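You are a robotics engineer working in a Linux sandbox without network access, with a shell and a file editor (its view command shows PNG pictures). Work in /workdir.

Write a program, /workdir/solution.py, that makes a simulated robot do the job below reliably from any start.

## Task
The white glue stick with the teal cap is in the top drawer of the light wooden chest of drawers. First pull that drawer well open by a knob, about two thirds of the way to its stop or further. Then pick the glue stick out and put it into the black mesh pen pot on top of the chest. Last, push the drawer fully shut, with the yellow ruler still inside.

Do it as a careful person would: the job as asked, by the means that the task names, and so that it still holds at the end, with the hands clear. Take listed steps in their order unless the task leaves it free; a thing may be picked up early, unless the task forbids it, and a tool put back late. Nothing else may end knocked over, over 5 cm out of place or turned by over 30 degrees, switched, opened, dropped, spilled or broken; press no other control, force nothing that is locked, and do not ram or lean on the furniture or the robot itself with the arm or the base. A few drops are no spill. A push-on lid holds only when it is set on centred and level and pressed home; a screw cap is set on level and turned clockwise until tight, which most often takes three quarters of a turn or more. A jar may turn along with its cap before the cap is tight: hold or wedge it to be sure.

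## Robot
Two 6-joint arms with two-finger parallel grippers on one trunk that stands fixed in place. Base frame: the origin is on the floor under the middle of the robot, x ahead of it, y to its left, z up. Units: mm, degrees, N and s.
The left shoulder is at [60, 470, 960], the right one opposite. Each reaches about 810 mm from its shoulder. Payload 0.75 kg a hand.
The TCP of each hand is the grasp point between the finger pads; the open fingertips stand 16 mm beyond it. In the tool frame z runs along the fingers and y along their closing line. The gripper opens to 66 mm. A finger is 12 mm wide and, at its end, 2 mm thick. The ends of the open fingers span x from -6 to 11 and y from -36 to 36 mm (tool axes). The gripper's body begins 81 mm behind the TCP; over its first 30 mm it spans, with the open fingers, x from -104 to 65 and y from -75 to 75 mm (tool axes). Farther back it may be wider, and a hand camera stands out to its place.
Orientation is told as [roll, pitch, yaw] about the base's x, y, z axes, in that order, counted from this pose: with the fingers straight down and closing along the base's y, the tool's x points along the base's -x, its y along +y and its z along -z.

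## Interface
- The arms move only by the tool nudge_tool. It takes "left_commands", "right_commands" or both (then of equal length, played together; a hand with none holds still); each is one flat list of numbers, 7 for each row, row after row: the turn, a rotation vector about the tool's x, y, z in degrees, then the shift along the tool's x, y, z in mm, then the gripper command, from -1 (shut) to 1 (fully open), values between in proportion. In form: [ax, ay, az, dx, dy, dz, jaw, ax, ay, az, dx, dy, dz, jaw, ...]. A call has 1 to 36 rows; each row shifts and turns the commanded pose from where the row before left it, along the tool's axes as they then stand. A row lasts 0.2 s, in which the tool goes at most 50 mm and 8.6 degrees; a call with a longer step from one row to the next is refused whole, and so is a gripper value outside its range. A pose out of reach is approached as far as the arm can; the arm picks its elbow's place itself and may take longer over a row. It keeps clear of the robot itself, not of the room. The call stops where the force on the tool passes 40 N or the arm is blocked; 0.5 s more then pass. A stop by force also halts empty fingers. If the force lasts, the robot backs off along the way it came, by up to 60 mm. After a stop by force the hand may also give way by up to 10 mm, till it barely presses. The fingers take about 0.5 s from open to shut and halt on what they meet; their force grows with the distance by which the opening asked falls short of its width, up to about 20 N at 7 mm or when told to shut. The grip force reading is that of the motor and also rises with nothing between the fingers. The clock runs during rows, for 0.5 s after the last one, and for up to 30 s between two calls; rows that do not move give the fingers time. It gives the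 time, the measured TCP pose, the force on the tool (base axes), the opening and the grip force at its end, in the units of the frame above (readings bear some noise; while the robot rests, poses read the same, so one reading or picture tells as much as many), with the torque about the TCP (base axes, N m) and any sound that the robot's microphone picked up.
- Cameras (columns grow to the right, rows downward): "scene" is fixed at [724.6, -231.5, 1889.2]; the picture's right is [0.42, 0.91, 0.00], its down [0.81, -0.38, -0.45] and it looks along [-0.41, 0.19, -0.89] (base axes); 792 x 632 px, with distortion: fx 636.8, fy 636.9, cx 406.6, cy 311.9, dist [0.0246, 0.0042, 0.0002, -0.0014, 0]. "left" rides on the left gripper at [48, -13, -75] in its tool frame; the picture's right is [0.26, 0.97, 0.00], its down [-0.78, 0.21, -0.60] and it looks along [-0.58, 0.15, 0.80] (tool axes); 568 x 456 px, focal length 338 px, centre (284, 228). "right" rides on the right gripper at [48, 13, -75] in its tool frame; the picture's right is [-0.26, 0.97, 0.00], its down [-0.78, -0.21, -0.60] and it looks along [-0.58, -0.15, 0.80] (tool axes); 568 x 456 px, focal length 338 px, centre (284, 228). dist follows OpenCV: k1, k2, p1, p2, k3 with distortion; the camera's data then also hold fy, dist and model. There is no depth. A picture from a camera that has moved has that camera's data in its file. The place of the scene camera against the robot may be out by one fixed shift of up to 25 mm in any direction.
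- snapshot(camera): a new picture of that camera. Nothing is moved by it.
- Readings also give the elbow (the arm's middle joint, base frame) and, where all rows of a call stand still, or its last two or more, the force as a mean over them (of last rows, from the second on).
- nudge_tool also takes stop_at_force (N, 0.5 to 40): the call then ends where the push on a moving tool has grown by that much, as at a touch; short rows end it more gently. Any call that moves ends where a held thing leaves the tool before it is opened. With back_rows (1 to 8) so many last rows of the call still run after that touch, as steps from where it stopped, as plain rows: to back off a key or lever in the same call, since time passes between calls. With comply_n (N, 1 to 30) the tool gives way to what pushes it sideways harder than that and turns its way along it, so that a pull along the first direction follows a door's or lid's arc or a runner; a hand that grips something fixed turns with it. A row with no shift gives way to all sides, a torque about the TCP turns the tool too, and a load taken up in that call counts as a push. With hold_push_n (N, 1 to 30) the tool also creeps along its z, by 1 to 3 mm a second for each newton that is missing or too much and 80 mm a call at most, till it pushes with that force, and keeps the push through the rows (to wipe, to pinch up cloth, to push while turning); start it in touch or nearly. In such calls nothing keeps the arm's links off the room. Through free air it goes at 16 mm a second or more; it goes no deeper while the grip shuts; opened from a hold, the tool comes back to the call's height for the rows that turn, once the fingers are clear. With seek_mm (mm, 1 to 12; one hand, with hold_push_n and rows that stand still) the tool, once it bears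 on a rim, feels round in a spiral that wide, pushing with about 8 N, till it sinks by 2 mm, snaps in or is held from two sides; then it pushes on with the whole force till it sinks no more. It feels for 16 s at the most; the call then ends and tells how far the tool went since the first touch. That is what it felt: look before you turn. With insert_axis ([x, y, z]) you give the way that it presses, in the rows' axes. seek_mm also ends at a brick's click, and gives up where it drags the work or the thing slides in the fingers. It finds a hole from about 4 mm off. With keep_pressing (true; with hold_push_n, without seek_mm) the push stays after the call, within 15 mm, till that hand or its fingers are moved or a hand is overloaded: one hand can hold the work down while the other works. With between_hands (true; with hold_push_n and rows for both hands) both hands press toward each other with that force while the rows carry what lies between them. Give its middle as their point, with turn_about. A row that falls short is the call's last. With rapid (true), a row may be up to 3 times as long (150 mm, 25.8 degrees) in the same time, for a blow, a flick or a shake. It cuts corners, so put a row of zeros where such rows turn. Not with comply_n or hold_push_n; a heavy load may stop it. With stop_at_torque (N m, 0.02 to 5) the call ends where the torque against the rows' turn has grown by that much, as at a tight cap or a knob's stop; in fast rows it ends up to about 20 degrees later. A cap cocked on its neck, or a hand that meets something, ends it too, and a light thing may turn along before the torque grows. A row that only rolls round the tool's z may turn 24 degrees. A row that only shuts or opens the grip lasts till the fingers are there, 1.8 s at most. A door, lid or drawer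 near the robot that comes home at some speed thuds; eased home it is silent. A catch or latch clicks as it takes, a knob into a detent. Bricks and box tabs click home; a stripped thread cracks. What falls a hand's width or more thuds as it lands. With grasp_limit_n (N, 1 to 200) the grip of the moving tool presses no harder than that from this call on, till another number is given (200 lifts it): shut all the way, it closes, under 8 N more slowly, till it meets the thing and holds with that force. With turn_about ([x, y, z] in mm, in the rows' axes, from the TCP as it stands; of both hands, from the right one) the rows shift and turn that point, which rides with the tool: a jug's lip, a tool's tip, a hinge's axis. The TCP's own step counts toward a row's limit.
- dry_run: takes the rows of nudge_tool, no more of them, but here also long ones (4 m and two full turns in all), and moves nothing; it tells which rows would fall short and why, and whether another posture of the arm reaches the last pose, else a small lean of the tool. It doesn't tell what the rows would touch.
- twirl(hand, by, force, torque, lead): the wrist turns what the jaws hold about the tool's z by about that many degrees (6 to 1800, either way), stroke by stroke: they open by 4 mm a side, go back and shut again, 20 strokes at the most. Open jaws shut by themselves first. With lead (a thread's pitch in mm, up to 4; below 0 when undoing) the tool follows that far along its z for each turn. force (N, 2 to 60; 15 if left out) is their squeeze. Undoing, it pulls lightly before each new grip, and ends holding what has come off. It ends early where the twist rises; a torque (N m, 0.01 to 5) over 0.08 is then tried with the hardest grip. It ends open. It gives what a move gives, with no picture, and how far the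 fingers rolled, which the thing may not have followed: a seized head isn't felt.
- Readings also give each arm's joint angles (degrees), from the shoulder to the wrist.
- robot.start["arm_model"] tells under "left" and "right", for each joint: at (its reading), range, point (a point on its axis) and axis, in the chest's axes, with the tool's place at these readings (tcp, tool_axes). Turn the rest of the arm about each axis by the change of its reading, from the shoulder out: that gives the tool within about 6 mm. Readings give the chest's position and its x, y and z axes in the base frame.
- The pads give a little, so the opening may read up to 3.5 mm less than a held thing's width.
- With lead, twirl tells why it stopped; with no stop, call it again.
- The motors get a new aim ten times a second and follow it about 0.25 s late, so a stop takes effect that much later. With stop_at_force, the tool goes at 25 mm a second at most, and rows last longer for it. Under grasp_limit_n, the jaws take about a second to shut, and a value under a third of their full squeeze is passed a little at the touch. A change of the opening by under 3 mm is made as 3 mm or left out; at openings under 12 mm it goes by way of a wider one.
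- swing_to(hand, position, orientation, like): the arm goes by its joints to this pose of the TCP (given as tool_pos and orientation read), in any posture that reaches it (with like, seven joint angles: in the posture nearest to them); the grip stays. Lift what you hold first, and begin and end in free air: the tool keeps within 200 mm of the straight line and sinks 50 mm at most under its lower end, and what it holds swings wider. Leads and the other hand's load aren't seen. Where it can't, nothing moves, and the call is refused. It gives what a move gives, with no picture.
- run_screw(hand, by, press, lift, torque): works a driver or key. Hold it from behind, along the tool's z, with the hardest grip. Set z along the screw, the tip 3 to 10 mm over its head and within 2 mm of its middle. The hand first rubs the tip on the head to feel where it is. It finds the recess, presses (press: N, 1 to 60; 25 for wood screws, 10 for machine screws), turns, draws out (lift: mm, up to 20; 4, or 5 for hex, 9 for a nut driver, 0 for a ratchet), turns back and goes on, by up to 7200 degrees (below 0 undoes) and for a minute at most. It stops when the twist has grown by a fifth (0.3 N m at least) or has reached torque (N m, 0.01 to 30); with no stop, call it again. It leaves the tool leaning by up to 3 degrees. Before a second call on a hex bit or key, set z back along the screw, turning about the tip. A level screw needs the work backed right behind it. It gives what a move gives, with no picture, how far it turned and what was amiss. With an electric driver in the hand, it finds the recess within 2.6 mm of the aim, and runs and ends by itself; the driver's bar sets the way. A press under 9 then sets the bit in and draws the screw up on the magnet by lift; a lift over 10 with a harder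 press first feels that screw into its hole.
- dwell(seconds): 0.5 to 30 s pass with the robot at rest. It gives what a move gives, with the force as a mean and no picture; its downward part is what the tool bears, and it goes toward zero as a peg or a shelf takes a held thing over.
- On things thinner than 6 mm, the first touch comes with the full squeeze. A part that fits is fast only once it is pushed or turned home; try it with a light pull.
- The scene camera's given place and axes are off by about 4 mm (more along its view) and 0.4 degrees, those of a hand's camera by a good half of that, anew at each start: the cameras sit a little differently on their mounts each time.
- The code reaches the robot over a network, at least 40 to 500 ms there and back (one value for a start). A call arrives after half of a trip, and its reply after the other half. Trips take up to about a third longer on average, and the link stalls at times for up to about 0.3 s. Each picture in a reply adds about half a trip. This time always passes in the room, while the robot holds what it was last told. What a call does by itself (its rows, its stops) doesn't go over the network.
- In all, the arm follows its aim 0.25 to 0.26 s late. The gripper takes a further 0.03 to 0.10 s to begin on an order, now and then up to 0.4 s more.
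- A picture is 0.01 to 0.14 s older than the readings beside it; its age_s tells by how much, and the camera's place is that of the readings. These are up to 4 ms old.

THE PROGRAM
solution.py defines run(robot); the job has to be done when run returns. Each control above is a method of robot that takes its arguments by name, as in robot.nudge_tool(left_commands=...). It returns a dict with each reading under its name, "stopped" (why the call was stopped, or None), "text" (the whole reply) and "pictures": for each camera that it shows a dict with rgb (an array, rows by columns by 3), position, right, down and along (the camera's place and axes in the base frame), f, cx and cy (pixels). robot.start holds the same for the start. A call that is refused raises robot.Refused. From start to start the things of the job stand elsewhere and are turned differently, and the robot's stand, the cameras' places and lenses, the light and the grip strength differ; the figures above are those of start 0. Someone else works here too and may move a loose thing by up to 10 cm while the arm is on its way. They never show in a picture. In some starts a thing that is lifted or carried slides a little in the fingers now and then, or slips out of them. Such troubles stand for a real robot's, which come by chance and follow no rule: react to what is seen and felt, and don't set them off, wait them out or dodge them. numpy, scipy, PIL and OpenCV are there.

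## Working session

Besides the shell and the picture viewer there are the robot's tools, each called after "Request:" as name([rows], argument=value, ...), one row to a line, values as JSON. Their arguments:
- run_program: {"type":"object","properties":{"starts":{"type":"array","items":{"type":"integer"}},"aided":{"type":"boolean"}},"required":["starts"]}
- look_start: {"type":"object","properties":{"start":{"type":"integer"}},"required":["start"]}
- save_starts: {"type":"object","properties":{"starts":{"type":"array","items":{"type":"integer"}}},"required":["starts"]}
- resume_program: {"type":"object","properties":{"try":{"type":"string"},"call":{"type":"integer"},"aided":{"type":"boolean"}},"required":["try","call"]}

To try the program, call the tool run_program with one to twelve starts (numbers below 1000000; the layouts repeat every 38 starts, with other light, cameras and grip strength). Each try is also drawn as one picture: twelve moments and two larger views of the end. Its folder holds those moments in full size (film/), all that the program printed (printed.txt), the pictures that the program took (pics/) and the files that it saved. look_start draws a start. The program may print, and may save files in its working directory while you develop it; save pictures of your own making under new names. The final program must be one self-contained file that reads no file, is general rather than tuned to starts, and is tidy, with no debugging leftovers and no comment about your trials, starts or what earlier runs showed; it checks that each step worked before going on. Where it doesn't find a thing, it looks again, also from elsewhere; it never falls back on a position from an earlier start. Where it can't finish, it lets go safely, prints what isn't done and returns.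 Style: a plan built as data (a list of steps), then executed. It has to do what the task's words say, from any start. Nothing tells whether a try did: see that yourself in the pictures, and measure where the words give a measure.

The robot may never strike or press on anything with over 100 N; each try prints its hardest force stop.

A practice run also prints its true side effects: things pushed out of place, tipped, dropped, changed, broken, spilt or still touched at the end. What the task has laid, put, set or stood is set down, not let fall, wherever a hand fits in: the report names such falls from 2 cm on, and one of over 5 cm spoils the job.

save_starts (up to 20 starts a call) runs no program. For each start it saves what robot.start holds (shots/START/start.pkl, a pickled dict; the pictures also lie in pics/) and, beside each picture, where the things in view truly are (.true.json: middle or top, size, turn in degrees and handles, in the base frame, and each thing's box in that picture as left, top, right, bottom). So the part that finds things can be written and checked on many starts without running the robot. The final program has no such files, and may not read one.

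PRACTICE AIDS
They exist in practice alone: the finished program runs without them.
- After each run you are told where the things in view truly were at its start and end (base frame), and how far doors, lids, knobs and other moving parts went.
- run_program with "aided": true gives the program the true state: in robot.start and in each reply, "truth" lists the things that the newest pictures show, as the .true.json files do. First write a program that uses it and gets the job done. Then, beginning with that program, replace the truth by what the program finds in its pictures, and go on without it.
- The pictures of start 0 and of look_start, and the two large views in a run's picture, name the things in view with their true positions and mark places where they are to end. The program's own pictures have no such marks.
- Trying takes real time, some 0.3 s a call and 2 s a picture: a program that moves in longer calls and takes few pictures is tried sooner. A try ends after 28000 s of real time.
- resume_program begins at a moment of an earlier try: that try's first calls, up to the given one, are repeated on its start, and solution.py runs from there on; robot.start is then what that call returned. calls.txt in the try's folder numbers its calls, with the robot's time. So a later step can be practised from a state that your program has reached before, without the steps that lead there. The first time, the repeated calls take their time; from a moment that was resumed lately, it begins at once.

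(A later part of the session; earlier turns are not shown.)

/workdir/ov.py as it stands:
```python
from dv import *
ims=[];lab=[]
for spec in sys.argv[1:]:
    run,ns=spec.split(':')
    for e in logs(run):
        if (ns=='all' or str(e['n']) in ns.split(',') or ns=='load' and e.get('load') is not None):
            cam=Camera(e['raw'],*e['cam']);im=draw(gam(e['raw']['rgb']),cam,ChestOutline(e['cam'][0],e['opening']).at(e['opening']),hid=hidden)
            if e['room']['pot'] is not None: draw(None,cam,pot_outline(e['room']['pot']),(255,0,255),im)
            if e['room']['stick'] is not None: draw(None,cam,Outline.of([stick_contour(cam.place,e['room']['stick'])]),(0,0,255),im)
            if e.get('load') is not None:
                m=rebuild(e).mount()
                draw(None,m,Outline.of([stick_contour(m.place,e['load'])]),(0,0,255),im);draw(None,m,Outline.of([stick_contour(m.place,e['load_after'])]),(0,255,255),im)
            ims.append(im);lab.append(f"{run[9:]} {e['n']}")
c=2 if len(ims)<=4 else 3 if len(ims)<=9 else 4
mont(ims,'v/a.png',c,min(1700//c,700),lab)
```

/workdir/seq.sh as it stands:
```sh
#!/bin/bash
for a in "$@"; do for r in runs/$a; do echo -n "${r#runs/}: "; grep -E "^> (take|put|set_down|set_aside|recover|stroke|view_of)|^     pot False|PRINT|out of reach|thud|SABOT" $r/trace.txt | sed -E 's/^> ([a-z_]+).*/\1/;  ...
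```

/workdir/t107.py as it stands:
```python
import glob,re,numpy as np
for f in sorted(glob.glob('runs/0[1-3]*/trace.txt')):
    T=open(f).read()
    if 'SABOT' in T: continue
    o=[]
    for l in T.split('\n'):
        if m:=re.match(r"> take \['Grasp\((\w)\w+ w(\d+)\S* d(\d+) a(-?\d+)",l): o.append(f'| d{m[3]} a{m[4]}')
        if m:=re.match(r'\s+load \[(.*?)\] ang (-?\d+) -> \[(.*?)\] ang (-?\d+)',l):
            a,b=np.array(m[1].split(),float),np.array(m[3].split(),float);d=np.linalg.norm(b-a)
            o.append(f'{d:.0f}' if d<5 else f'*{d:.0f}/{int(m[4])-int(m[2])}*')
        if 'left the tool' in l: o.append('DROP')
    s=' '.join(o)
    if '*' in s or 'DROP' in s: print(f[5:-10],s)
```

Request:
run_program(starts=[53,57,60,61,62,63,64,65,66,67,68,69])

```text
start 53: the program ran to its end; ended at 326 s after 128 calls; force stops 2, the hardest at 40 N; side effects: none; picture: runs/039_start53/film.png
truly, at the start (base frame, mm): top chest drawer middle [888.0, 181.0, 767.0], slid to 0.0 (shut 0.0, open 343.0); pen pot middle [725.0, 194.0, 949.0], turned -152.0 degrees
truly, at the end (base frame, mm): top chest drawer middle [888.0, 181.0, 767.0], slid to -0.0 (shut 0.0, open 343.0); glue stick middle [731.0, 194.0, 952.0], turned 47.0 degrees; pen pot middle [725.0, 194.0, 949.0], turned -152.0 degrees
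truly, parts that move: top chest drawer slides from 0 (shut) to 343 (open) mm: 0 at the start, 0 to 343 on the way, -0 at the end; desk fan speed dial turns from 0 (shut) to 120 (open) degrees: 0 at the start, 0 to 0 on the way, 0 at the end; desk fan vanes turns from 0 (shut) to 180 (open) degrees: 0 at the start, 0 to 0 on the way, 0 at the end; dial turns from 0 (shut) to 355 (open) degrees: 0 at the start, 0 to 0 on the way, 0 at the end; second chest drawer slides from 0 (shut) to 343 (open) mm: 0 at the start, 0 to 0 on the way, 0 at the end
Done.

start 57: the program ran to its end; ended at 309 s after 127 calls; force stops 4, the hardest at 40 N; side effects: none; picture: runs/039_start57/film.png
truly, at the start (base frame, mm): top chest drawer middle [853.0, 146.0, 767.0], slid to 0.0 (shut 0.0, open 343.0); pen pot middle [653.0, 177.0, 949.0], turned -158.0 degrees
truly, at the end (base frame, mm): top chest drawer middle [853.0, 146.0, 767.0], slid to -0.0 (shut 0.0, open 343.0); glue stick middle [650.0, 177.0, 953.0], turned -11.0 degrees; pen pot middle [653.0, 177.0, 949.0], turned -158.0 degrees
truly, parts that move: top chest drawer slides from 0 (shut) to 343 (open) mm: 0 at the start, 0 to 276.7 on the way, -0 at the end; desk fan speed dial turns from 0 (shut) to 120 (open) degrees: 0 at the start, 0 to 0 on the way, 0 at the end; desk fan vanes turns from 0 (shut) to 180 (open) degrees: 0 at the start, 0 to 0 on the way, 0 at the end; dial turns from 0 (shut) to 355 (open) degrees: 0 at the start, 0 to 0 on the way, 0 at the end; second chest drawer slides from 0 (shut) to 343 (open) mm: 0 at the start, 0 to 0 on the way, 0 at the end
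Done.

start 60: the program ran to its end; ended at 309 s after 130 calls; force stops 3, the hardest at 40 N; side effects: none; picture: runs/039_start60/film.png
truly, at the start (base frame, mm): top chest drawer middle [782.0, 146.0, 767.0], slid to 0.0 (shut 0.0, open 343.0); pen pot middle [687.0, 132.0, 949.0], turned -54.0 degrees; desk fan vanes middle [666.0, 340.0, 1165.0], turned to 0.0 degrees (shut 0.0, open 180.0); desk fan speed dial middle [645.0, 320.0, 947.0], turned to 0.0 degrees (shut 0.0, open 120.0)
truly, at the end (base frame, mm): top chest drawer middle [782.0, 146.0, 767.0], slid to -0.0 (shut 0.0, open 343.0); glue stick middle [693.0, 133.0, 952.0], turned 127.0 degrees; pen pot middle [687.0, 132.0, 949.0], turned -54.0 degrees; desk fan vanes middle [666.0, 340.0, 1165.0], turned to 0.0 degrees (shut 0.0, open 180.0); desk fan speed dial middle [645.0, 320.0, 947.0], turned to 0.0 degrees (shut 0.0, open 120.0); desk fan middle [695.0, 370.0, 1099.0], turned -45.0 degrees; desk fan cord middle [642.0, 592.0, 909.0]
truly, parts that move: top chest drawer slides from 0 (shut) to 343 (open) mm: 0 at the start, 0 to 279.4 on the way, -0 at the end; desk fan vanes turns from 0 (shut) to 180 (open) degrees: 0 at the start, 0 to 0 on the way, 0 at the end; desk fan speed dial turns from 0 (shut) to 120 (open) degrees: 0 at the start, 0 to 0 on the way, 0 at the end; dial turns from 0 (shut) to 355 (open) degrees: 0 at the start, 0 to 0 on the way, 0 at the end; second chest drawer slides from 0 (shut) to 343 (open) mm: 0 at the start, 0 to 0 on the way, 0 at the end
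Done.

start 61: the program ran to its end; ended at 500 s after 184 calls; force stops 5, the hardest at 40 N; side effects: none; picture: runs/039_start61/film.png
truly, at the start (base frame, mm): top chest drawer middle [888.0, 110.0, 767.0], slid to 0.0 (shut 0.0, open 343.0); pen pot middle [653.0, 190.0, 949.0], turned 49.0 degrees
truly, at the end (base frame, mm): top chest drawer middle [888.0, 110.0, 767.0], slid to -0.0 (shut 0.0, open 343.0); glue stick middle [649.0, 186.0, 952.0], turned 60.0 degrees; pen pot middle [653.0, 190.0, 949.0], turned 49.0 degrees
truly, parts that move: top chest drawer slides from 0 (shut) to 343 (open) mm: 0 at the start, 0 to 343 on the way, -0 at the end; desk fan speed dial turns from 0 (shut) to 120 (open) degrees: 0 at the start, 0 to 0 on the way, 0 at the end; desk fan vanes turns from 0 (shut) to 180 (open) degrees: 0 at the start, 0 to 0 on the way, 0 at the end; dial turns from 0 (shut) to 355 (open) degrees: 0 at the start, 0 to 0 on the way, 0 at the end; second chest drawer slides from 0 (shut) to 343 (open) mm: 0 at the start, 0 to 0 on the way, 0 at the end
pick the glue stick out: it is no longer where it was
pick the glue stick out: it is no longer where it was
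Done.

start 62: the program ran to its end; ended at 286 s after 116 calls; force stops 4, the hardest at 40 N; side effects: none; picture: runs/039_start62/film.png
truly, at the start (base frame, mm): top chest drawer middle [818.0, 181.0, 767.0], slid to 0.0 (shut 0.0, open 343.0); pen pot middle [713.0, 141.0, 949.0], turned -26.0 degrees
truly, at the end (base frame, mm): top chest drawer middle [818.0, 181.0, 767.0], slid to -0.0 (shut 0.0, open 343.0); glue stick middle [716.0, 147.0, 952.0], turned -5.0 degrees; pen pot middle [713.0, 141.0, 949.0], turned -26.0 degrees; desk fan vanes middle [701.0, 376.0, 1165.0], turned to 0.0 degrees (shut 0.0, open 180.0)
truly, parts that move: top chest drawer slides from 0 (shut) to 343 (open) mm: 0 at the start, 0 to 278.7 on the way, -0 at the end; desk fan speed dial turns from 0 (shut) to 120 (open) degrees: 0 at the start, 0 to 0 on the way, 0 at the end; dial turns from 0 (shut) to 355 (open) degrees: 0 at the start, 0 to 0 on the way, 0 at the end; second chest drawer slides from 0 (shut) to 343 (open) mm: 0 at the start, 0 to 0 on the way, 0 at the end; desk fan vanes turns from 0 (shut) to 180 (open) degrees: 0 at the start, 0 to 0 on the way, 0 at the end
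Done.

start 63: the program ran to its end; ended at 277 s after 121 calls; force stops 3, the hardest at 40 N; side effects: none; picture: runs/039_start63/film.png
truly, at the start (base frame, mm): top chest drawer middle [853.0, 146.0, 767.0], slid to 0.0 (shut 0.0, open 343.0); pen pot middle [585.0, 250.0, 949.0], turned 13.0 degrees
truly, at the end (base frame, mm): top chest drawer middle [853.0, 146.0, 767.0], slid to -0.0 (shut 0.0, open 343.0); glue stick middle [581.0, 253.0, 952.0], turned 122.0 degrees; pen pot middle [585.0, 250.0, 949.0], turned 13.0 degrees
truly, parts that move: top chest drawer slides from 0 (shut) to 343 (open) mm: 0 at the start, 0 to 273.1 on the way, -0 at the end; desk fan speed dial turns from 0 (shut) to 120 (open) degrees: 0 at the start, 0 to 0 on the way, 0 at the end; desk fan vanes turns from 0 (shut) to 180 (open) degrees: 0 at the start, 0 to 0 on the way, 0 at the end; dial turns from 0 (shut) to 355 (open) degrees: 0 at the start, 0 to 0 on the way, 0 at the end; second chest drawer slides from 0 (shut) to 343 (open) mm: 0 at the start, 0 to 0 on the way, 0 at the end
Done.

start 64: the program ran to its end; ended at 216 s after 89 calls; force stops 0; side effects: none; picture: runs/039_start64/film.png
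truly, at the start (base frame, mm): top chest drawer middle [818.0, 181.0, 767.0], slid to 0.0 (shut 0.0, open 343.0); pen pot middle [633.0, 238.0, 949.0], turned 134.0 degrees; desk fan vanes middle [701.0, 376.0, 1165.0], turned to 0.0 degrees (shut 0.0, open 180.0)
truly, at the end (base frame, mm): top chest drawer middle [818.0, 181.0, 767.0], slid to -0.0 (shut 0.0, open 343.0); glue stick middle [643.0, 237.0, 952.0], turned 141.0 degrees; pen pot middle [633.0, 238.0, 949.0], turned 134.0 degrees; desk fan vanes middle [701.0, 376.0, 1165.0], turned to 0.0 degrees (shut 0.0, open 180.0)
truly, parts that move: top chest drawer slides from 0 (shut) to 343 (open) mm: 0 at the start, 0 to 276.8 on the way, -0 at the end; desk fan vanes turns from 0 (shut) to 180 (open) degrees: 0 at the start, 0 to 0 on the way, 0 at the end; desk fan speed dial turns from 0 (shut) to 120 (open) degrees: 0 at the start, 0 to 0 on the way, 0 at the end; dial turns from 0 (shut) to 355 (open) degrees: 0 at the start, 0 to 0 on the way, 0 at the end; second chest drawer slides from 0 (shut) to 343 (open) mm: 0 at the start, 0 to 0 on the way, 0 at the end
Done.

start 65: the program ran to its end; ended at 319 s after 132 calls; force stops 3, the hardest at 40 N; side effects: none; picture: runs/039_start65/film.png
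truly, at the start (base frame, mm): top chest drawer middle [818.0, 110.0, 767.0], slid to 0.0 (shut 0.0, open 343.0); pen pot middle [598.0, 180.0, 949.0], turned -85.0 degrees; desk fan vanes middle [701.0, 305.0, 1165.0], turned to 0.0 degrees (shut 0.0, open 180.0)
truly, at the end (base frame, mm): top chest drawer middle [818.0, 110.0, 767.0], slid to -0.0 (shut 0.0, open 343.0); glue stick middle [597.0, 179.0, 952.0], turned -130.0 degrees; pen pot middle [598.0, 180.0, 949.0], turned -85.0 degrees; desk fan vanes middle [701.0, 305.0, 1165.0], turned to 0.0 degrees (shut 0.0, open 180.0)
truly, parts that move: top chest drawer slides from 0 (shut) to 343 (open) mm: 0 at the start, 0 to 278.2 on the way, -0 at the end; desk fan vanes turns from 0 (shut) to 180 (open) degrees: 0 at the start, 0 to 0 on the way, 0 at the end; desk fan speed dial turns from 0 (shut) to 120 (open) degrees: 0 at the start, 0 to 0 on the way, 0 at the end; dial turns from 0 (shut) to 355 (open) degrees: 0 at the start, 0 to 0 on the way, 0 at the end; second chest drawer slides from 0 (shut) to 343 (open) mm: 0 at the start, 0 to 0 on the way, 0 at the end
Done.

start 66: the program ran to its end; ended at 254 s after 100 calls; force stops 1, the hardest at 40 N; side effects: none; picture: runs/039_start66/film.png
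truly, at the start (base frame, mm): top chest drawer middle [706.0, -550.0, 767.0], slid to 0.0 (shut 0.0, open 343.0); pen pot middle [610.0, -512.0, 949.0], turned 1.0 degrees
truly, at the end (base frame, mm): top chest drawer middle [706.0, -550.0, 767.0], slid to -0.0 (shut 0.0, open 343.0); glue stick middle [616.0, -516.0, 952.0], turned -65.0 degrees; pen pot middle [610.0, -512.0, 949.0], turned 1.0 degrees; dial middle [668.0, -610.0, 948.0], turned to 0.0 degrees (shut 0.0, open 355.0)
truly, parts that move: top chest drawer slides from 0 (shut) to 343 (open) mm: 0 at the start, 0 to 274 on the way, -0 at the end; dial turns from 0 (shut) to 355 (open) degrees: 0 at the start, 0 to 0 on the way, 0 at the end; desk fan vanes turns from 0 (shut) to 180 (open) degrees: 0 at the start, 0 to 0 on the way, 0 at the end; desk fan speed dial turns from 0 (shut) to 120 (open) degrees: 0 at the start, 0 to 0 on the way, 0 at the end; second chest drawer slides from 0 (shut) to 343 (open) mm: 0 at the start, 0 to 0 on the way, 0 at the end
Done.

start 67: the program ran to its end; ended at 232 s after 84 calls; force stops 0; side effects: none; picture: runs/039_start67/film.png
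truly, at the start (base frame, mm): top chest drawer middle [853.0, 217.0, 767.0], slid to 0.0 (shut 0.0, open 343.0); pen pot middle [722.0, 194.0, 949.0], turned -47.0 degrees; desk fan vanes middle [736.0, 411.0, 1165.0], turned to 0.0 degrees (shut 0.0, open 180.0)
truly, at the end (base frame, mm): top chest drawer middle [853.0, 217.0, 767.0], slid to -0.0 (shut 0.0, open 343.0); glue stick middle [732.0, 192.0, 952.0], turned -117.0 degrees; pen pot middle [722.0, 194.0, 949.0], turned -47.0 degrees; desk fan vanes middle [736.0, 411.0, 1165.0], turned to 0.0 degrees (shut 0.0, open 180.0)
truly, parts that move: top chest drawer slides from 0 (shut) to 343 (open) mm: 0 at the start, 0 to 276.1 on the way, -0 at the end; desk fan vanes turns from 0 (shut) to 180 (open) degrees: 0 at the start, 0 to 0 on the way, 0 at the end; desk fan speed dial turns from 0 (shut) to 120 (open) degrees: 0 at the start, 0 to 0 on the way, 0 at the end; dial turns from 0 (shut) to 355 (open) degrees: 0 at the start, 0 to 0 on the way, 0 at the end; second chest drawer slides from 0 (shut) to 343 (open) mm: 0 at the start, 0 to 0 on the way, 0 at the end
Done.

start 68: the program ran to its end; ended at 299 s after 133 calls; force stops 4, the hardest at 40 N; side effects: none; picture: runs/039_start68/film.png
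truly, at the start (base frame, mm): top chest drawer middle [818.0, 110.0, 767.0], slid to 0.0 (shut 0.0, open 343.0); pen pot middle [617.0, 148.0, 949.0], turned 166.0 degrees
truly, at the end (base frame, mm): top chest drawer middle [818.0, 110.0, 767.0], slid to -0.0 (shut 0.0, open 343.0); glue stick middle [623.0, 145.0, 952.0], turned -61.0 degrees; pen pot middle [617.0, 148.0, 949.0], turned 166.0 degrees; desk fan vanes middle [701.0, 305.0, 1165.0], turned to 0.0 degrees (shut 0.0, open 180.0)
truly, parts that move: top chest drawer slides from 0 (shut) to 343 (open) mm: 0 at the start, 0 to 278.3 on the way, -0 at the end; desk fan speed dial turns from 0 (shut) to 120 (open) degrees: 0 at the start, 0 to 0 on the way, 0 at the end; dial turns from 0 (shut) to 355 (open) degrees: 0 at the start, 0 to 0 on the way, 0 at the end; second chest drawer slides from 0 (shut) to 343 (open) mm: 0 at the start, 0 to 0 on the way, 0 at the end; desk fan vanes turns from 0 (shut) to 180 (open) degrees: 0 at the start, 0 to 0 on the way, 0 at the end
Done.

start 69: the program ran to its end; ended at 276 s after 115 calls; force stops 4, the hardest at 40 N; side effects: none; picture: runs/039_start69/film.png
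truly, at the start (base frame, mm): top chest drawer middle [888.0, 110.0, 767.0], slid to 0.0 (shut 0.0, open 343.0); pen pot middle [652.0, 191.0, 949.0], turned 111.0 degrees
truly, at the end (base frame, mm): top chest drawer middle [888.0, 110.0, 767.0], slid to -0.0 (shut 0.0, open 343.0); glue stick middle [659.0, 185.0, 952.0], turned 97.0 degrees; pen pot middle [651.0, 191.0, 949.0], turned 111.0 degrees
truly, parts that move: top chest drawer slides from 0 (shut) to 343 (open) mm: 0 at the start, 0 to 266.4 on the way, -0 at the end; desk fan speed dial turns from 0 (shut) to 120 (open) degrees: 0 at the start, 0 to 0 on the way, 0 at the end; desk fan vanes turns from 0 (shut) to 180 (open) degrees: 0 at the start, 0 to 0 on the way, 0 at the end; dial turns from 0 (shut) to 355 (open) degrees: 0 at the start, 0 to 0 on the way, 0 at the end; second chest drawer slides from 0 (shut) to 343 (open) mm: 0 at the start, 0 to 0 on the way, 0 at the end
Done.
```

```bash
cd /workdir && ./seq.sh '039_*' && python3 t107.py 2>/dev/null | tail -15; grep -c thud runs/039_*/trace.txt
```

```text
039_start53: stroke stroke take view_of put set_down stroke stroke [Done.] 
039_start57: stroke stroke view_of take view_of put set_down stroke [Done.] 
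039_start60: stroke stroke view_of take view_of put set_down stroke stroke [Done.] 
039_start61: stroke stroke stroke take view_of [pick the glue stick out: it is no longer where it was] recover take view_of [pick the glue stick out: it is no longer where it was] recover take view_of put set_aside set_down take view_of put set_down stroke stroke [Done.] 
039_start62: stroke stroke view_of take view_of put NOPOT NOPOT put NOPOT NOPOT set_down stroke [Done.] 
039_start63: stroke take view_of put set_down stroke stroke [Done.] 
039_start64: stroke take view_of put set_down stroke [Done.] 
039_start65: stroke stroke take view_of put set_down stroke stroke [Done.] 
039_start66: NOPOT NOPOT view_of NOPOT view_of stroke view_of take view_of put set_down stroke [Done.] 
039_start67: stroke take view_of put set_down stroke [Done.] 
039_start68: stroke stroke take view_of put set_down stroke stroke [Done.] 
039_start69: stroke take view_of put set_down stroke stroke [Done.] 
016_start0 | d13 a-50 *19/-7* 0
016_start30 | d13 a-30 *7/0* 4 2 0
016_start5 | d13 a5 *6/26* *11/10* *11/-4* *15/6* *15/-5* *11/4*
017_start0 | d13 a-45 2 DROP | d13 a-40 *6/2* 1 0
018_start21 | d13 a-25 1 *7/1* 4
019_start17 | d13 a-35 1 5 *6/-9*
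025_start23 | d13 a-20 | d18 a-20 *9/1* 0 0 | d13 a-40 3 0 0
026_start22 | d13 a-50 1 *12/4* 0
026_start27 | d13 a-35 1 *16/6* 2
029_start35 | d13 a-45 1 *15/-1* 1
036_start44 | d18 a0 2 2 *13/-7* 4 *6/2* 2 *6/-1* 1 0 DROP
036_start48 | d13 a-45 1 DROP | d13 a-50 1 0 1
037_start57 | d13 a40 1 DROP | d13 a35 | d13 a25 | d13 a25
038_start48 | d28 a-45 1 *23/2* 3
039_start53 | d23 a25 1 0 *7/2*
runs/039_start53/trace.txt:0
runs/039_start57/trace.txt:0
runs/039_start60/trace.txt:0
runs/039_start61/trace.txt:0
runs/039_start62/trace.txt:0
runs/039_start63/trace.txt:0
runs/039_start64/trace.txt:0
runs/039_start65/trace.txt:0
runs/039_start66/trace.txt:0
runs/039_start67/trace.txt:0
runs/039_start68/trace.txt:0
runs/039_start69/trace.txt:0
```

View /workdir/runs/039_start61/film.png

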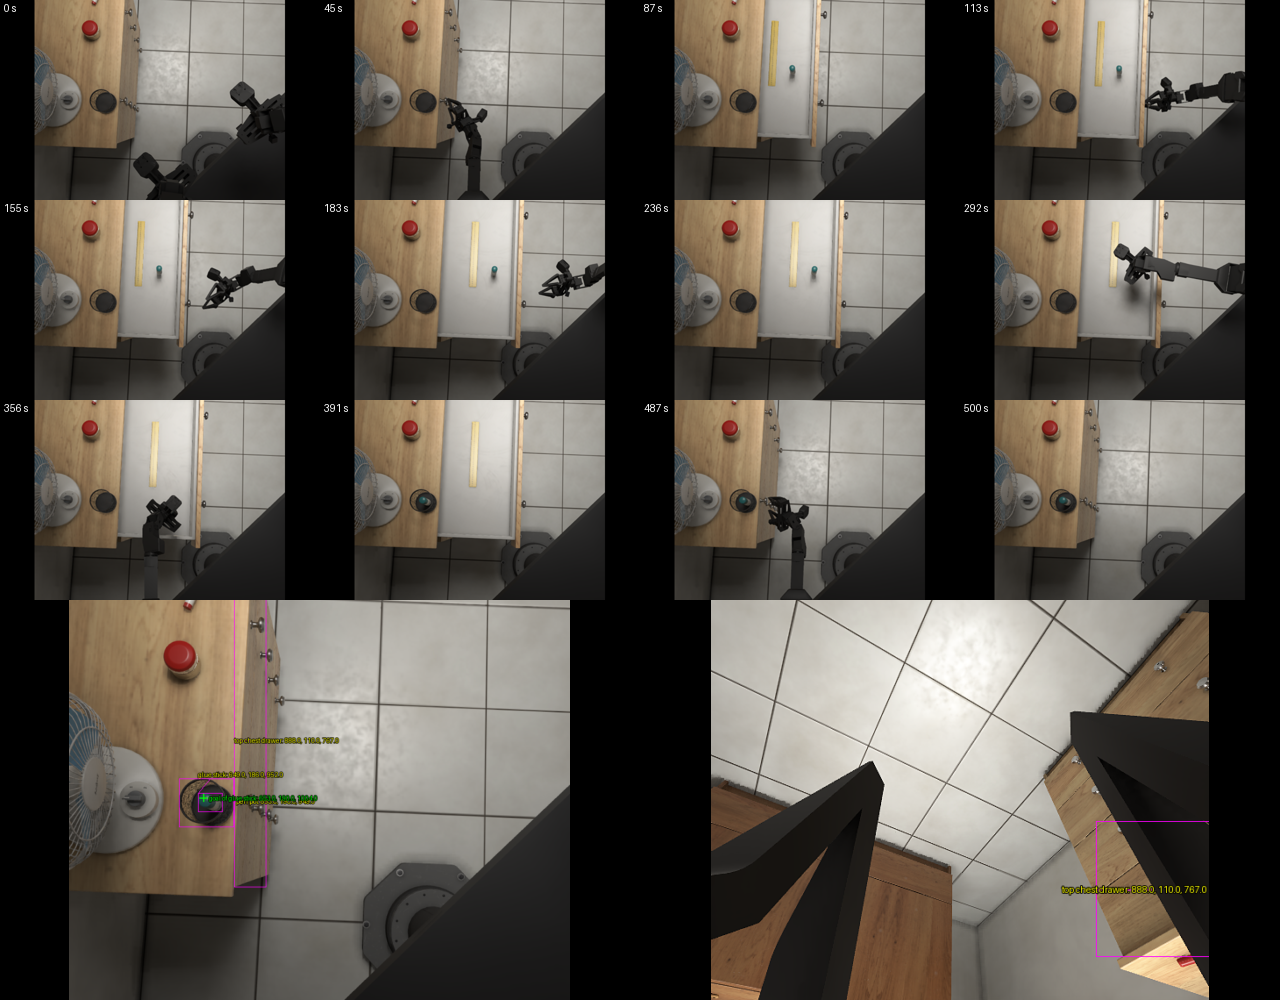

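```bash
cd /workdir && grep -nE "^(>|<|PRINT)|stick|look|scene" runs/039_start61/trace.txt | sed -n 25,90p | cut -c1-210
```

```text
62:> withdraw []
64:  #42 look right scores [130. 131.] err [-0.1  0.3 -0.3  0.2  0.7 -0.3 -6.1 -8.1 -0.1] t 269.5+-1.6 true None jump [ 0.1  0.3 -0.4] at [ 344.  -178.2  765.8] doubt 2
65:< stroke False cpu 3.8
66:> find_stick []
67:  #43 scene t 277.9+-2.0 true None
68:     stick True [143. -59. 778.] true None
69:> pick []
71:  #46 scene t 278.8+-2.0 true None
72:> choose [[[143.0, -59.0, 826.5], [143.0, -59.0, 729.5]]]
73:< choose ['Grasp(right w52.0 d13 a30 s80 z[-5.  -0.  -8.7] -76)', -177.1] cpu 5.2
74:> choose [[[207.2, -59.0, 826.5], [207.2, -59.0, 729.5]]]
75:< choose ['Grasp(right w52.0 d23 a-15 s80 z[-2.2  1.3 -9.7] -15)', -66.8] cpu 6.8
76:> pull_to [343.0]
77:> stroke [343.0]
78:< plan_stroke ['right', 0, [-9.7, -2.4, 0.9], 343.0] cpu 0.3
79:> grip_knob ['right', 0, [-9.7, -2.4, 0.9]]
82:  #50 look right scores [116. 120.] err [-0.1  0.5 -0.3  0.1  1.1 -0.4 -1.9 -8.1 -1.3] t 273.9+-1.4 true None jump [ 4.5  0.2 -0.6] at [ 359.6 -183.6  774.9] doubt 2
84:  #52 look right scores [43. 43.] err [-0.1  0.4 -0.4  0.3  1.  -0.2 -2.8 -8.2 -1. ] t 274.1+-1.1 true None jump [-1.3 -0.2  0.3] at [ 307.9 -188.2  781.8] doubt 2
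87:> drag ['right', 343.0, np.int64(35)]
94:< drag True cpu 0.0
98:> withdraw []
100:  #64 look right scores [70. 85.] err [-0.1  0.4 -0.3  0.2  1.4 -0.3 -2.  -8.  -0.6] t 337.9+-2.4 true None jump [0.9 0.7 2.1] at [ 421.8 -136.2  844.6] doubt 2
101:< stroke True cpu 3.7
102:< pick None cpu 16.3
103:> find_stick []
104:  #65 scene t 343.0+-2.2 true None
105:     stick True [210.  -58.9 778.1] true None
106:> pick []
108:  #68 scene t 343.0+-2.2 true None
109:> choose [[[210.0, -58.9, 826.6], [210.0, -58.9, 729.6]]]
110:< choose ['Grasp(right w52.0 d23 a-15 s80 z[-2.1  1.5 -9.7] -19)', -75.3] cpu 7.7
111:> take ['Grasp(right w52.0 d23 a-15 s80 z[-2.1  1.5 -9.7] -19)']
113:> view_of ['right', [210.0, -58.9, 807.2], 240]
115:  #71 look right scores [222. 223.] err [-0.1  0.2 -0.9 -0.4  1.4  0.5 -6.5 -8.8  2.1] t 343.0+-1.4 true None jump [-5.7  1.3  6.2] at [298.8 -52.5 946. ] doubt 3
116:     stick True [206.4 -58.3 778.7] true None
118:> enter [[[223.9, -66.4, 885.9], [-2.3, 1.1, -9.7]]]
121:  #75 look right scores [114. 113.] err [-0.1  0.3 -0.8 -0.1  1.4 -0.1 -9.5 -8.7  2.3] t 342.9+-1.2 true None jump [-3.  -1.6 -0.8] at [222.4 -68.7 895.7] doubt 5
122:     stick True [145.8 -55.2 742.2] true None
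123:PRINT pick the glue stick out: it is no longer where it was
124:> recover []
125:> withdraw []
126:> withdraw []
127:> pick []
129:  #77 scene t 343.0+-2.1 true None
130:> choose [[[173.0, -15.1, 742.2], [118.6, -95.4, 742.2]]]
131:< choose ['Grasp(right w34.0 d50 a85 s30 z[-5.2  2.5 -8.2] -74)', -196.8] cpu 9.2
132:> take ['Grasp(right w34.0 d50 a85 s30 z[-5.2  2.5 -8.2] -74)']
134:> view_of ['right', [162.1, -31.1, 742.2], 240]
136:  #80 look right scores [131. 130.] err [-0.1  0.3 -0.8 -0.1  1.4 -0.  -9.7 -8.7  2.3] t 341.3+-1.6 true None jump [-0.2 -0.   0.2] at [240.4 -46.4 886.1] doubt 6
137:     stick True [205.8 -59.4 781.1] true None
138:PRINT pick the glue stick out: it is no longer where it was
139:> recover []
140:> withdraw []
141:> withdraw []
142:> pick []
144:  #82 scene t 343.0+-2.2 true None
145:> choose [[[205.8, -59.4, 829.6], [205.8, -59.4, 732.6]]]
146:< choose ['Grasp(right w52.0 d28 a-15 s80 z[-2.2  1.3 -9.7] -12)', -63.9] cpu 8.3
147:> take ['Grasp(right w52.0 d28 a-15 s80 z[-2.2  1.3 -9.7] -12)']
149:> view_of ['right', [205.8, -59.4, 810.2], 240]
151:  #85 look right scores [204. 205.] err [-0.2  0.2 -0.8 -0.4  1.5  0.4 -8.4 -8.6  2.9] t 342.5+-1.4 true None jump [2.3 2.1 0.6] at [302.5 -54.4 943.7] doubt 4
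152:     stick True [205.4 -57.5 779.1] true None
154:> enter [[[222.1, -67.2, 881.4], [-2.2, 1.3, -9.7]]]
157:  #89 look right scores [119. 115.] err [ -0.1   0.3  -0.7  -0.1   1.2  -0.2 -10.3  -8.4   3. ] t 342.2+-1.2 true None jump [-2.7 -2.2 -1.3] at [221.2 -69.9 891.1] doubt 6
158:     stick True [206.4 -58.6 782.1] true None
160:  #91 look right scores [62. 61.] err [-0.2  0.3 -0.7 -0.1  1.3 -0.1 -9.9 -7.5  3.1] t 341.9+-1.1 true None jump [0.9 2.5 0.2] at [212.2 -59.9 835.5] doubt 5
```

```bash
cd /workdir && cat src/20_vision.py
```

```text
# ---------------------------------------------------------------- cameras and pictures

class Camera:
    """A lens at a place; the rows of axes are the picture's right, its down and the line of sight."""

    def __init__(self, lens, place, axes):
        self.lens, self.place, self.axes = lens, place, axes

    @classmethod
    def of(cls, picture):
        left, _, right = np.linalg.svd(np.array([picture["right"], picture["down"], picture["along"]]))
        return cls(picture, np.array(picture["position"], float), left @ right)

    def nudged(self, change):
        """Turned by the first three numbers and shifted by the next three."""
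        return Camera(self.lens, self.place + change[3:6], self.axes @ spin(change[:3]).T)

    def inside(self, origin, axes):
        """The same camera told in the frame that has this origin and these axes."""
        return Camera(self.lens, (self.place - origin) @ axes, self.axes @ axes)

    def outside(self, origin, axes):
        """The reverse of inside."""
        return Camera(self.lens, origin + axes @ self.place, self.axes @ axes.T)

    def depth(self, points):
        return (points - self.place) @ self.axes[2]

    def project(self, points):
        local = (points - self.place) @ self.axes.T
        depth = np.maximum(local[..., 2], 1.0)
        x, y = np.clip(local[..., 0] / depth, -20, 20), np.clip(local[..., 1] / depth, -20, 20)
        lens = self.lens
        if lens.get("dist") is not None:
            k1, k2, p1, p2, k3 = lens["dist"]
            r2 = np.minimum(x * x + y * y, 1.5)
            gain = 1 + r2 * (k1 + r2 * (k2 + r2 * k3))
            x, y = (x * gain + 2 * p1 * x * y + p2 * (r2 + 2 * x * x),
                    y * gain + p1 * (r2 + 2 * y * y) + 2 * p2 * x * y)
        return np.stack([lens["f"] * x + lens["cx"], lens.get("fy", lens["f"]) * y + lens["cy"]], -1)

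    def rays(self, pixels):
        """The ways in which pixels look, each 1 mm deep (the slight distortion is left out)."""
        flat = (np.asarray(pixels) - (self.lens["cx"], self.lens["cy"])) / self.lens["f"]
        return flat @ self.axes[:2] + self.axes[2]

    def on_level(self, pixels, height):
        rays = self.rays(pixels)
        return self.place + rays * (height - self.place[2]) / rays[..., 2:]


def sample(image, pixels, mode=cv2.INTER_LINEAR):
    """The image at an array of pixels; zero outside it."""
    flat = pixels.reshape(-1, pixels.shape[-2], 2).astype(np.float32)
    values = cv2.remap(image, flat[..., 0], flat[..., 1], mode)
    return values.reshape(pixels.shape[:-1] + image.shape[2:])


class Picture:
    """A picture with its gradients of lightness and warmth, and the part that no finger covers."""

    DIRECTIONS = 12

    def __init__(self, rgb, free=None):
        self.colour = cv2.GaussianBlur(np.asarray(rgb, np.float32), (0, 0), 1.0)
        total = self.colour.sum(2) + 40
        self.lightness = np.log(total)
        self.warmth = (self.colour[..., 0] - self.colour[..., 2]) / total
        self.gradients = np.dstack([cv2.Sobel(plane, -1, dx, 1 - dx) / 8
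                                    for plane in (self.lightness, 3 * self.warmth) for dx in (1, 0)])
        self.free = np.ones(total.shape, np.float32) if free is None else free

    @staticmethod
    def strength(gradients, normal):
        """How clear an edge across this normal is, from 0 to 1."""
        gx, gy, nx, ny = gradients[..., 0::2], gradients[..., 1::2], normal[..., :1], normal[..., 1:]
        excess = np.linalg.norm(gx * nx + gy * ny, axis=-1) - 2 * np.linalg.norm(gy * nx - gx * ny, axis=-1)
        excess = np.maximum(excess - 0.006, 0)
        return excess / (excess + 0.03)

    def edge_maps(self):
        angles = np.arange(self.DIRECTIONS) * np.pi / self.DIRECTIONS
        normals = np.column_stack([np.cos(angles), np.sin(angles)]).astype(np.float32)
        return [cv2.GaussianBlur(self.strength(self.gradients, n) * self.free, (0, 0), 1.5) for n in normals]

    def nearest_edges(self, pixels, normals, reach):
        """For each pixel: how far along its normal the best edge lies, and how clear it is."""
        offsets = np.arange(-reach, reach + 0.1, 0.5)
        probes = pixels[:, None] + offsets[:, None] * normals[:, None]
        clear = self.strength(sample(self.gradients, probes), normals[:, None]) * sample(self.free, probes)
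        peaks = np.zeros_like(clear)
        peaks[:, 1:-1] = clear[:, 1:-1] * (clear[:, 1:-1] >= clear[:, 2:]) * (clear[:, 1:-1] > clear[:, :-2])
        best = (peaks * np.exp(-0.5 * (offsets / (0.6 * reach)) ** 2)).argmax(1)
        return offsets[best], peaks[np.arange(len(pixels)), best]


class Belief:
    """Some numbers and their covariance."""

    def __init__(self, mean, cov):
        self.mean, self.cov = np.array(mean, float), np.array(cov, float)

    @classmethod
    def around(cls, mean, spread):
        return cls(np.zeros(len(spread)) + mean, np.diag(np.square(spread)))

    def joined(self, mean, spread):
        """With further numbers that are independent of these."""
        both = Belief.around(np.append(self.mean, mean), np.append(0 * self.mean, spread))
        both.cov[:len(self.mean), :len(self.mean)] = self.cov
        return both

    def first(self, count):
        return Belief(self.mean[:count], self.cov[:count, :count])


class EdgeMatch:
    """Finds the numbers for which an outline lies on the edges in a picture.

    model(numbers) gives a camera and an outline. The result is in belief; score is about the number
    of outline points that lie on a clear edge.
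    """

    def __init__(self, picture, model, prior, draws=3000, noise=3.0):
        self.picture, self.model, self.prior, self.noise = picture, model, prior, noise
        self.firmness = np.linalg.inv(prior.cov)
        starts = [prior.mean] + (self.guesses(draws) if draws else [])
        self.score, self.belief = max((self.refined(start) for start in starts), key=lambda found: found[0])

    def surprise(self, numbers):
        change = numbers - self.prior.mean
        return 0.5 * ((change @ self.firmness) * change).sum(-1)

    def in_view(self, numbers, margin=0, spacing=7):
        """The outline's points that show, thinned out evenly, with their pixels and normals."""
        camera, outline = self.model(numbers)
        pixels = camera.project(outline.points)
        size = np.array(self.picture.free.shape[::-1])
        shown = np.flatnonzero((camera.depth(outline.points) > 20)
                               & ((pixels > -margin) & (pixels < size + margin)).all(1))
        shown = shown[~hidden(outline.points[shown], camera.place, outline.boxes)]
        chosen = shown[np.unique(pixels[shown] // spacing @ (1, 1000), return_index=True)[1]]
        along = unit(camera.project(outline.points[chosen] + 0.05 * outline.tangents[chosen]) - pixels[chosen] + 1e-9)
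        return chosen, pixels[chosen], along[:, ::-1] * (-1, 1)

    def slopes(self, numbers, chosen, pixels):
        moved = [self.model(numbers + step) for step in 0.01 * np.eye(len(numbers))]
        return np.stack([camera.project(outline.points[chosen]) - pixels for camera, outline in moved], -1) / 0.01

    def guesses(self, draws, most=10):
        """A random search from coarse to fine; gives a few guesses that differ from one another."""
        chosen, pixels, normals = self.in_view(self.prior.mean, margin=60, spacing=10)
        if len(chosen) < 8:
            return []
        slopes = self.slopes(self.prior.mean, chosen, pixels)
        direction = np.round(np.arctan2(normals[:, 1], normals[:, 0]) / np.pi * Picture.DIRECTIONS).astype(int)
        random, root = np.random.default_rng(0), np.linalg.cholesky(self.prior.cov)
        edge_maps, changes = self.picture.edge_maps(), np.zeros((draws // 30, len(root)))
        for spread, blur in ((1.0, 12), (0.3, 6), (0.12, 4)):
            changes = np.repeat(changes[:draws // 30], 30, 0)
            changes += spread * random.normal(size=changes.shape) @ root.T
            disc = cv2.getStructuringElement(cv2.MORPH_ELLIPSE, (blur + 1, blur + 1))
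            maps = np.stack([np.pad(cv2.GaussianBlur(cv2.dilate(m, disc), (0, 0), blur / 2), 1) for m in edge_maps])
            at = np.round(pixels + 1 + np.einsum("pak,nk->npa", slopes, changes)).astype(int)
            at = np.clip(at, 0, np.array(maps.shape[:0:-1]) - 1)
            scores = maps[direction % Picture.DIRECTIONS, at[..., 1], at[..., 0]].sum(1)
            changes = changes[np.argsort(self.surprise(self.prior.mean + changes) - scores)]
        across, kept = np.einsum("pak,pa->pk", slopes, normals), []
        for change in changes[:draws // 10]:
            if len(kept) < most and all(np.sqrt(np.mean((across @ (change - other)) ** 2)) > 3 for other in kept):
                kept.append(change)
        return [self.prior.mean + change for change in kept]

    def refined(self, numbers):
        for reach in (9, 6, 4, 3, 3):
            chosen, pixels, normals = self.in_view(numbers)
            if len(chosen) < 8:
                return -np.inf, self.prior
            offsets, clear = self.picture.nearest_edges(pixels, normals, reach)
            across = np.einsum("pak,pa->pk", self.slopes(numbers, chosen, pixels), normals)
            step = np.zeros(len(numbers))
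            for _ in range(3):
                weights = clear / (1 + ((offsets - across @ step) * 3 / reach) ** 2) / self.noise ** 2
                firmness = across.T @ (across * weights[:, None]) + self.firmness
                step = np.linalg.solve(firmness, across.T @ (weights * offsets)
                                       - self.firmness @ (numbers - self.prior.mean))
            numbers = numbers + step
        misses = (offsets - across @ step) / 1.5
        score = (clear * np.exp(-0.5 * misses ** 2) - 0.1 * sample(self.picture.free, pixels)).sum()
        return score - self.surprise(numbers), Belief(numbers, np.linalg.inv(firmness))


class View:
    """A picture with its camera in the chest's frame; sure tells whether the chest confirmed that camera."""

    def __init__(self, camera, picture, sure=True):
        self.camera, self.picture, self.sure = camera, picture, sure


def free_of_fingers(camera, width, load):
    """The part of a hand camera's picture that fingers and load leave free; all is in the tool frame."""
    covered = np.zeros(camera.lens["rgb"].shape[:2], np.uint8)
    finger = np.vstack([finger_section(z, width) for z in (TIP_Z, -32, -48, -58)])
    bodies = [finger, finger * (1, -1, 1)]
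    if load is not None:
        bodies.append(stick_contour(camera.place, load))
    for corners in bodies:
        cv2.fillConvexPoly(covered, cv2.convexHull(camera.project(corners).astype(np.int32)), 1)
    return 1 - cv2.dilate(covered, np.ones((13, 13), np.uint8)).astype(np.float32)


# ---------------------------------------------------------------- finding things

def yellowness(picture):
    """How much yellower each pixel is than the grey things in the picture."""
    red, green, blue = np.moveaxis(picture.colour + 15, -1, 0)
    yellow = np.log(red * green / blue ** 2)
    return yellow - np.float32(np.percentile(yellow, 30))


def chest_guesses(camera, picture):
    """Rough places (x, y, heading) where the chest would cover the wood in a picture from the base frame."""
    height, width = picture.free.shape
    pixels = np.mgrid[5:width:14, 5:height:14].T
    yellow, free = sample(cv2.blur(yellowness(picture), (7, 7)), pixels).ravel(), sample(picture.free, pixels).ravel()
    ends = camera.place + 4000 * camera.rays(pixels.reshape(-1, 2))
    body = np.array([[(TOP_BACK, -TOP_HALF, SEAM_HEIGHTS[-1]), (TOP_FRONT, TOP_HALF, TOP_Z)]])
    random, found = np.random.default_rng(0), []
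    for least_yellow, heading in itertools.product((0.13, 0.22, 0.33), (100, 140, 180, 220, 260)):
        worth = (np.clip((yellow - least_yellow) / 0.08 + 0.5, 0, 1) - 0.4) * free

        def cover(place):
            origin, axes = chest_frame(place)
            facing_robot = origin @ axes[:, 0] < 0
            return facing_robot * worth[hidden((ends - origin) @ axes, (camera.place - origin) @ axes, body)].sum()

        places = np.array([(650.0, 0, heading)])
        for scale in (1, 0.3, 0.15, 0.08, 0.04, 0.02):
            tried = places[random.integers(len(places), size=200)] + scale * random.normal(0, (250, 450, 12), (200, 3))
            places = np.array(sorted([*places, *tried], key=cover, reverse=True)[:6])
        if all(np.abs(places[0] - other).max() > 12 for other in found):
            found.append(places[0])
    return found


def find_pot(view, last_spot):
    """Where the pot stands on the chest's top, or None. Its floor and its rim are dark, the wood round it is light."""
    camera, picture = view.camera, view.picture
    spots = np.mgrid[TOP_BACK + 30:TOP_FRONT - 20:6, 30 - TOP_HALF:TOP_HALF - 30:6, :1].reshape(3, -1).T[:, None]

    def on_ring(image, radius, height):
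        points = spots + circle(height * UP, UP, radius, 16)
        return sample(image * picture.free, camera.project(points)) * (camera.depth(points) > 20)

    wood = on_ring(picture.lightness, 0, TOP_Z)[on_ring(1, 0, TOP_Z) > 0.99]
    if not len(wood) or camera.place[2] < POT_RIM:
        return None
    dark = np.clip((np.percentile(wood, 70) - picture.lightness - 0.7) / 0.5, -0.5, 0.5).astype(np.float32)
    likely = (on_ring(dark, 18, POT_FLOOR) + on_ring(dark, 34, POT_FLOOR) - on_ring(dark, POT_RADIUS + 10, TOP_Z)
              + on_ring(cv2.dilate(dark, np.ones((5, 5))), POT_RADIUS - 2, POT_RIM)).mean(1)

    def match_near(spot, spread):
        """The match, and how many points of its outline are in the picture and not covered."""
        prior = Belief.around(spot, [spread] * 2)
        match = EdgeMatch(picture, lambda centre: (camera, pot_outline(centre)), prior, 600, noise=1.5)
        pixels = match.in_view(match.belief.mean)[1]
        return match, sample(picture.free, pixels).sum() if len(pixels) else 0

    matches = [] if last_spot is None else [match_near(last_spot, 10)]
    while len(matches) < 4 and likely.max() > 0.3:
        spot = spots[likely.argmax(), 0]
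        matches.append(match_near(spot[:2], 6))
        likely[np.linalg.norm(spots[:, 0] - spot, axis=1) < 20] = 0
    for match, shown in sorted(matches, key=lambda found: -found[0].score):
        if match.score > max(15, 0.4 * shown):
            return match.belief.mean
    # A pot that is mostly hidden is still where it was if the rest of its outline shows there.
    if last_spot is not None:
        match, shown = match_near(last_spot, 1)
        if match.score > max(6, 0.35 * shown):
            return last_spot
    return None


class TealPatch:
    """A patch of the cap's colour in a view, against which places of the stick are tried."""

    def __init__(self, view, cool, box, middle):
        low, size = box[:2], box[2:4]
        self.view, self.middle, self.step = view, middle, max(1.0, size.max() / 25)
        rim = 4 + 0.6 * size.max()
        self.pixels = combinations(*map(np.arange, low - rim, low + size + rim, [self.step] * 2))
        grey, cool = np.percentile(cool, 75), sample(cool, self.pixels)
        around, peak = np.clip(np.median(cool), grey - 0.12, 0.1), np.percentile(cool[cool > 0.1], 85)
        self.free = sample(view.picture.free, self.pixels)
        self.teal = np.clip(((cool - around) / (peak - around) - 0.15) / 0.3, 0, 1) * self.free

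    @classmethod
    def all_in(cls, view):
        red, green, blue = np.moveaxis(np.log(view.picture.colour + 12), -1, 0)
        cool = np.minimum(green, blue) - red - 0.5 * np.abs(green - blue)
        count, labels, boxes, middles = cv2.connectedComponentsWithStats(np.uint8(cool * view.picture.free > 0.2))
        strong = np.bincount(labels[cool * view.picture.free > 0.29], minlength=count)
        return [cls(view, cool, boxes[k], middles[k]) for k in np.argsort(-strong)[:3] if strong[k] >= 12]

    def cover(self, stick):
        """For each pixel, from 0 to 1: whether this stick's cap would cover it."""
        camera, ways = self.view.camera, circle(np.zeros(3), UP, 1, 32)[:, :2].T
        reach = (camera.project(stick_contour(camera.place, stick, CAP_LENGTH)) @ ways).max(0)
        return np.clip(0.5 - (self.pixels @ ways - reach).max(1) / (2 * self.step), 0, 1)

    def fit(self, stick_at, numbers, spread, boxes=()):
        """The numbers for which stick_at(numbers) covers the patch best, and how well, from 0 to 1."""
        def misses(tried, shown):
            return np.append(shown * (self.cover(stick_at(tried)) - self.teal), (tried - start) / spread)

        camera, start = self.view.camera, np.array(numbers)
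        for _ in range(2):
            cap = stick_at(numbers)[0] + CAP_LENGTH / 2 * unit(np.diff(stick_at(numbers), axis=0)[0])
            points = camera.place + (camera.depth(cap) - STICK_RADIUS) * camera.rays(self.pixels)
            shown = self.free * ~hidden(points, camera.place, boxes)
            numbers = least_squares(misses, numbers, x_scale=spread, xtol=1e-4, max_nfev=25, args=[shown]).x
        cover = shown * self.cover(stick_at(numbers))
        return numbers, np.minimum(cover, self.teal).sum() / np.maximum(cover, self.teal * (self.teal > 0.4)).sum()


def stick_guesses(view, opening, pot):
    """Ways in which the stick may stand, lie or lean in the pot, each with how well it fits the view."""
    camera, boxes, guesses = view.camera, chest_boxes(opening), []
    floors = [(BOX_FLOOR, (BOX_BACK + opening, -BOX_HALF), (FACE_BACK + opening, BOX_HALF)),
              (TOP_Z, (TOP_BACK, -TOP_HALF), (TOP_FRONT, TOP_HALF))]
    patches = TealPatch.all_in(view)
    for patch in patches:
        spot = camera.on_level(patch.middle, POT_RIM - 10)[:2]
        for foot in circle(np.array([*pot, POT_FLOOR]), UP, 20, 6) if np.linalg.norm(spot - pot) < POT_RADIUS else []:
            cap, quality = patch.fit(lambda x: leaning_stick(x, foot), spot, [40, 40])
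            guesses.append((quality, leaning_stick(cap, foot)))
    for patch, (level, low, high) in itertools.product(patches, floors):
        def spot_at(height):
            spot = camera.on_level(patch.middle, level + height)
            return [spot[:2]] if camera.depth(spot) > 20 and (low < spot[:2]).all() and (spot[:2] < high).all() else []

        for spot in spot_at(STICK_LENGTH - CAP_LENGTH / 2) or spot_at(STICK_LENGTH):
            spot, quality = patch.fit(lambda x: standing_stick(x, level), spot, [40, 40], boxes)
            guesses.append((quality, standing_stick(spot, level)))
        for spot in spot_at(STICK_RADIUS):
            numbers, quality = max((patch.fit(lambda x: lying_stick(x, level), [*spot, heading], [40, 40, 90], boxes)
                                    for heading in (0, 60, 120)), key=lambda fit: fit[1])
            ways_round = [lying_stick(numbers + (0, 0, turn), level) for turn in (0, 180)]
            guesses.append((quality, sharpened(view, ways_round, (3, 3, 2), 2, 8, boxes)[1]))
    return guesses


def sharpened(view, sticks, shift, axis, swivel, boxes=()):
    """The best fit to a view's edges among sticks that may be off by a shift and a swivel about a coordinate axis.

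    Gives its score and the stick. Unlike the cap's colour, the edges also tell how far away it is.
    """
    def moved(stick, numbers):
        cap = np.linspace(*stick, 6)[1]
        return (stick - cap) @ about(axis, numbers[3]).T + cap + numbers[:3]

    def fit(stick):
        camera = view.camera
        match = EdgeMatch(view.picture, lambda x: (camera, stick_outline(camera.place, moved(stick, x), boxes)),
                          Belief.around(0, [*shift, swivel]), 900, noise=1.5)
        return match.score, moved(stick, match.belief.mean)

    return max(map(fit, sticks), key=lambda found: found[0])


def bare(view, spots, boxes, radius=30):
    """For each spot on a floor: whether the view shows it, evenly coloured like most of that floor."""
    camera, picture = view.camera, view.picture
    points = spots[:, None] + np.vstack([circle(np.zeros(3), UP, share * radius, 16) for share in (0.3, 0.65, 1)])
    pixels = camera.project(points)
    shown = (sample(picture.free, pixels).min(1) > 0.99) & ~hidden(spots, camera.place, boxes)
    if not shown.any():
        return shown
    yellow = sample(yellowness(picture), pixels)
    return shown & (np.abs(yellow - np.median(yellow[shown])).max(1) < 0.4)
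```

```bash
cd /workdir && cat t106.py | head -60; cat t100.py | head -40; python3 ov.py 039_start61:75,89 && echo ok
```

```text
from t100 import *
old={};exec(''.join(open(f).read()+'\n\n' for f in sorted(glob.glob('/workdir/src_ctx8/[1-8]*.py'))),old)
for run in sys.argv[1:]:
    run=run.split('/')[-1];L=logs(run);o=run
    for e in L:
        if e['room']['pot'] is None or e['room']['holder']: continue
        v=viewof(e);pot=e['room']['pot']
        room=Room();room.pot=pot;room.opening=e['opening']
        best=lambda G:max([(q+.1*is_standing(s),s) for q,s in G if room.has_place_for(s)],key=lambda g:g[0],default=(0,None))
        a,b=best(old['stick_guesses'](v,e['opening'])),best(stick_guesses(v,e['opening'],pot))
        if max(a[0],b[0])>.3:
            d=np.abs(a[1][0]-b[1][0]).max() if a[0] and b[0] else 0
            o+=f' {e["n"]}{e["side"][0]}{"P" if room.in_pot(b[1]) else ""}:{a[0]*100:.0f}>{b[0]*100:.0f}'+(f'(d{d:.0f})' if d>3 else '')
    print(o,flush=True)
from dv import *
def viewof(e):
    cam=Camera(e['raw'],*e['cam'])
    if e['side']=='scene':
        sh=e['raw']['rgb'].shape[:2];free=np.unpackbits(e['free'])[:sh[0]*sh[1]].reshape(sh).astype(np.float32)
    else:
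        free=free_of_fingers(rebuild(e).mount(),e['width'],e['load_after'])
    return View(cam,Picture(e['raw']['rgb'],free),e.get('sure',True))
if __name__=='__main__':
  for e in logs('036_start42'):
    if e['n'] in (58,68,90,101,132):
        v=viewof(e);print(e['n'],e['side'],e['room']['pot'])
        red, green, blue = np.moveaxis(np.log(v.picture.colour + 12), -1, 0)
        cool = np.minimum(green, blue) - red - 0.5 * np.abs(green - blue)
        count, labels, boxes, middles = cv2.connectedComponentsWithStats(np.uint8(cool * v.picture.free > 0.2))
        strong = np.bincount(labels[cool * v.picture.free > 0.29], minlength=count)
        for k in np.argsort(-strong)[:6]: print('   ',strong[k],boxes[k],cool[labels==k].max())
        for q,s in stick_guesses(v,e['opening']): print('  g',round(q,2),s.ravel())
ok
```

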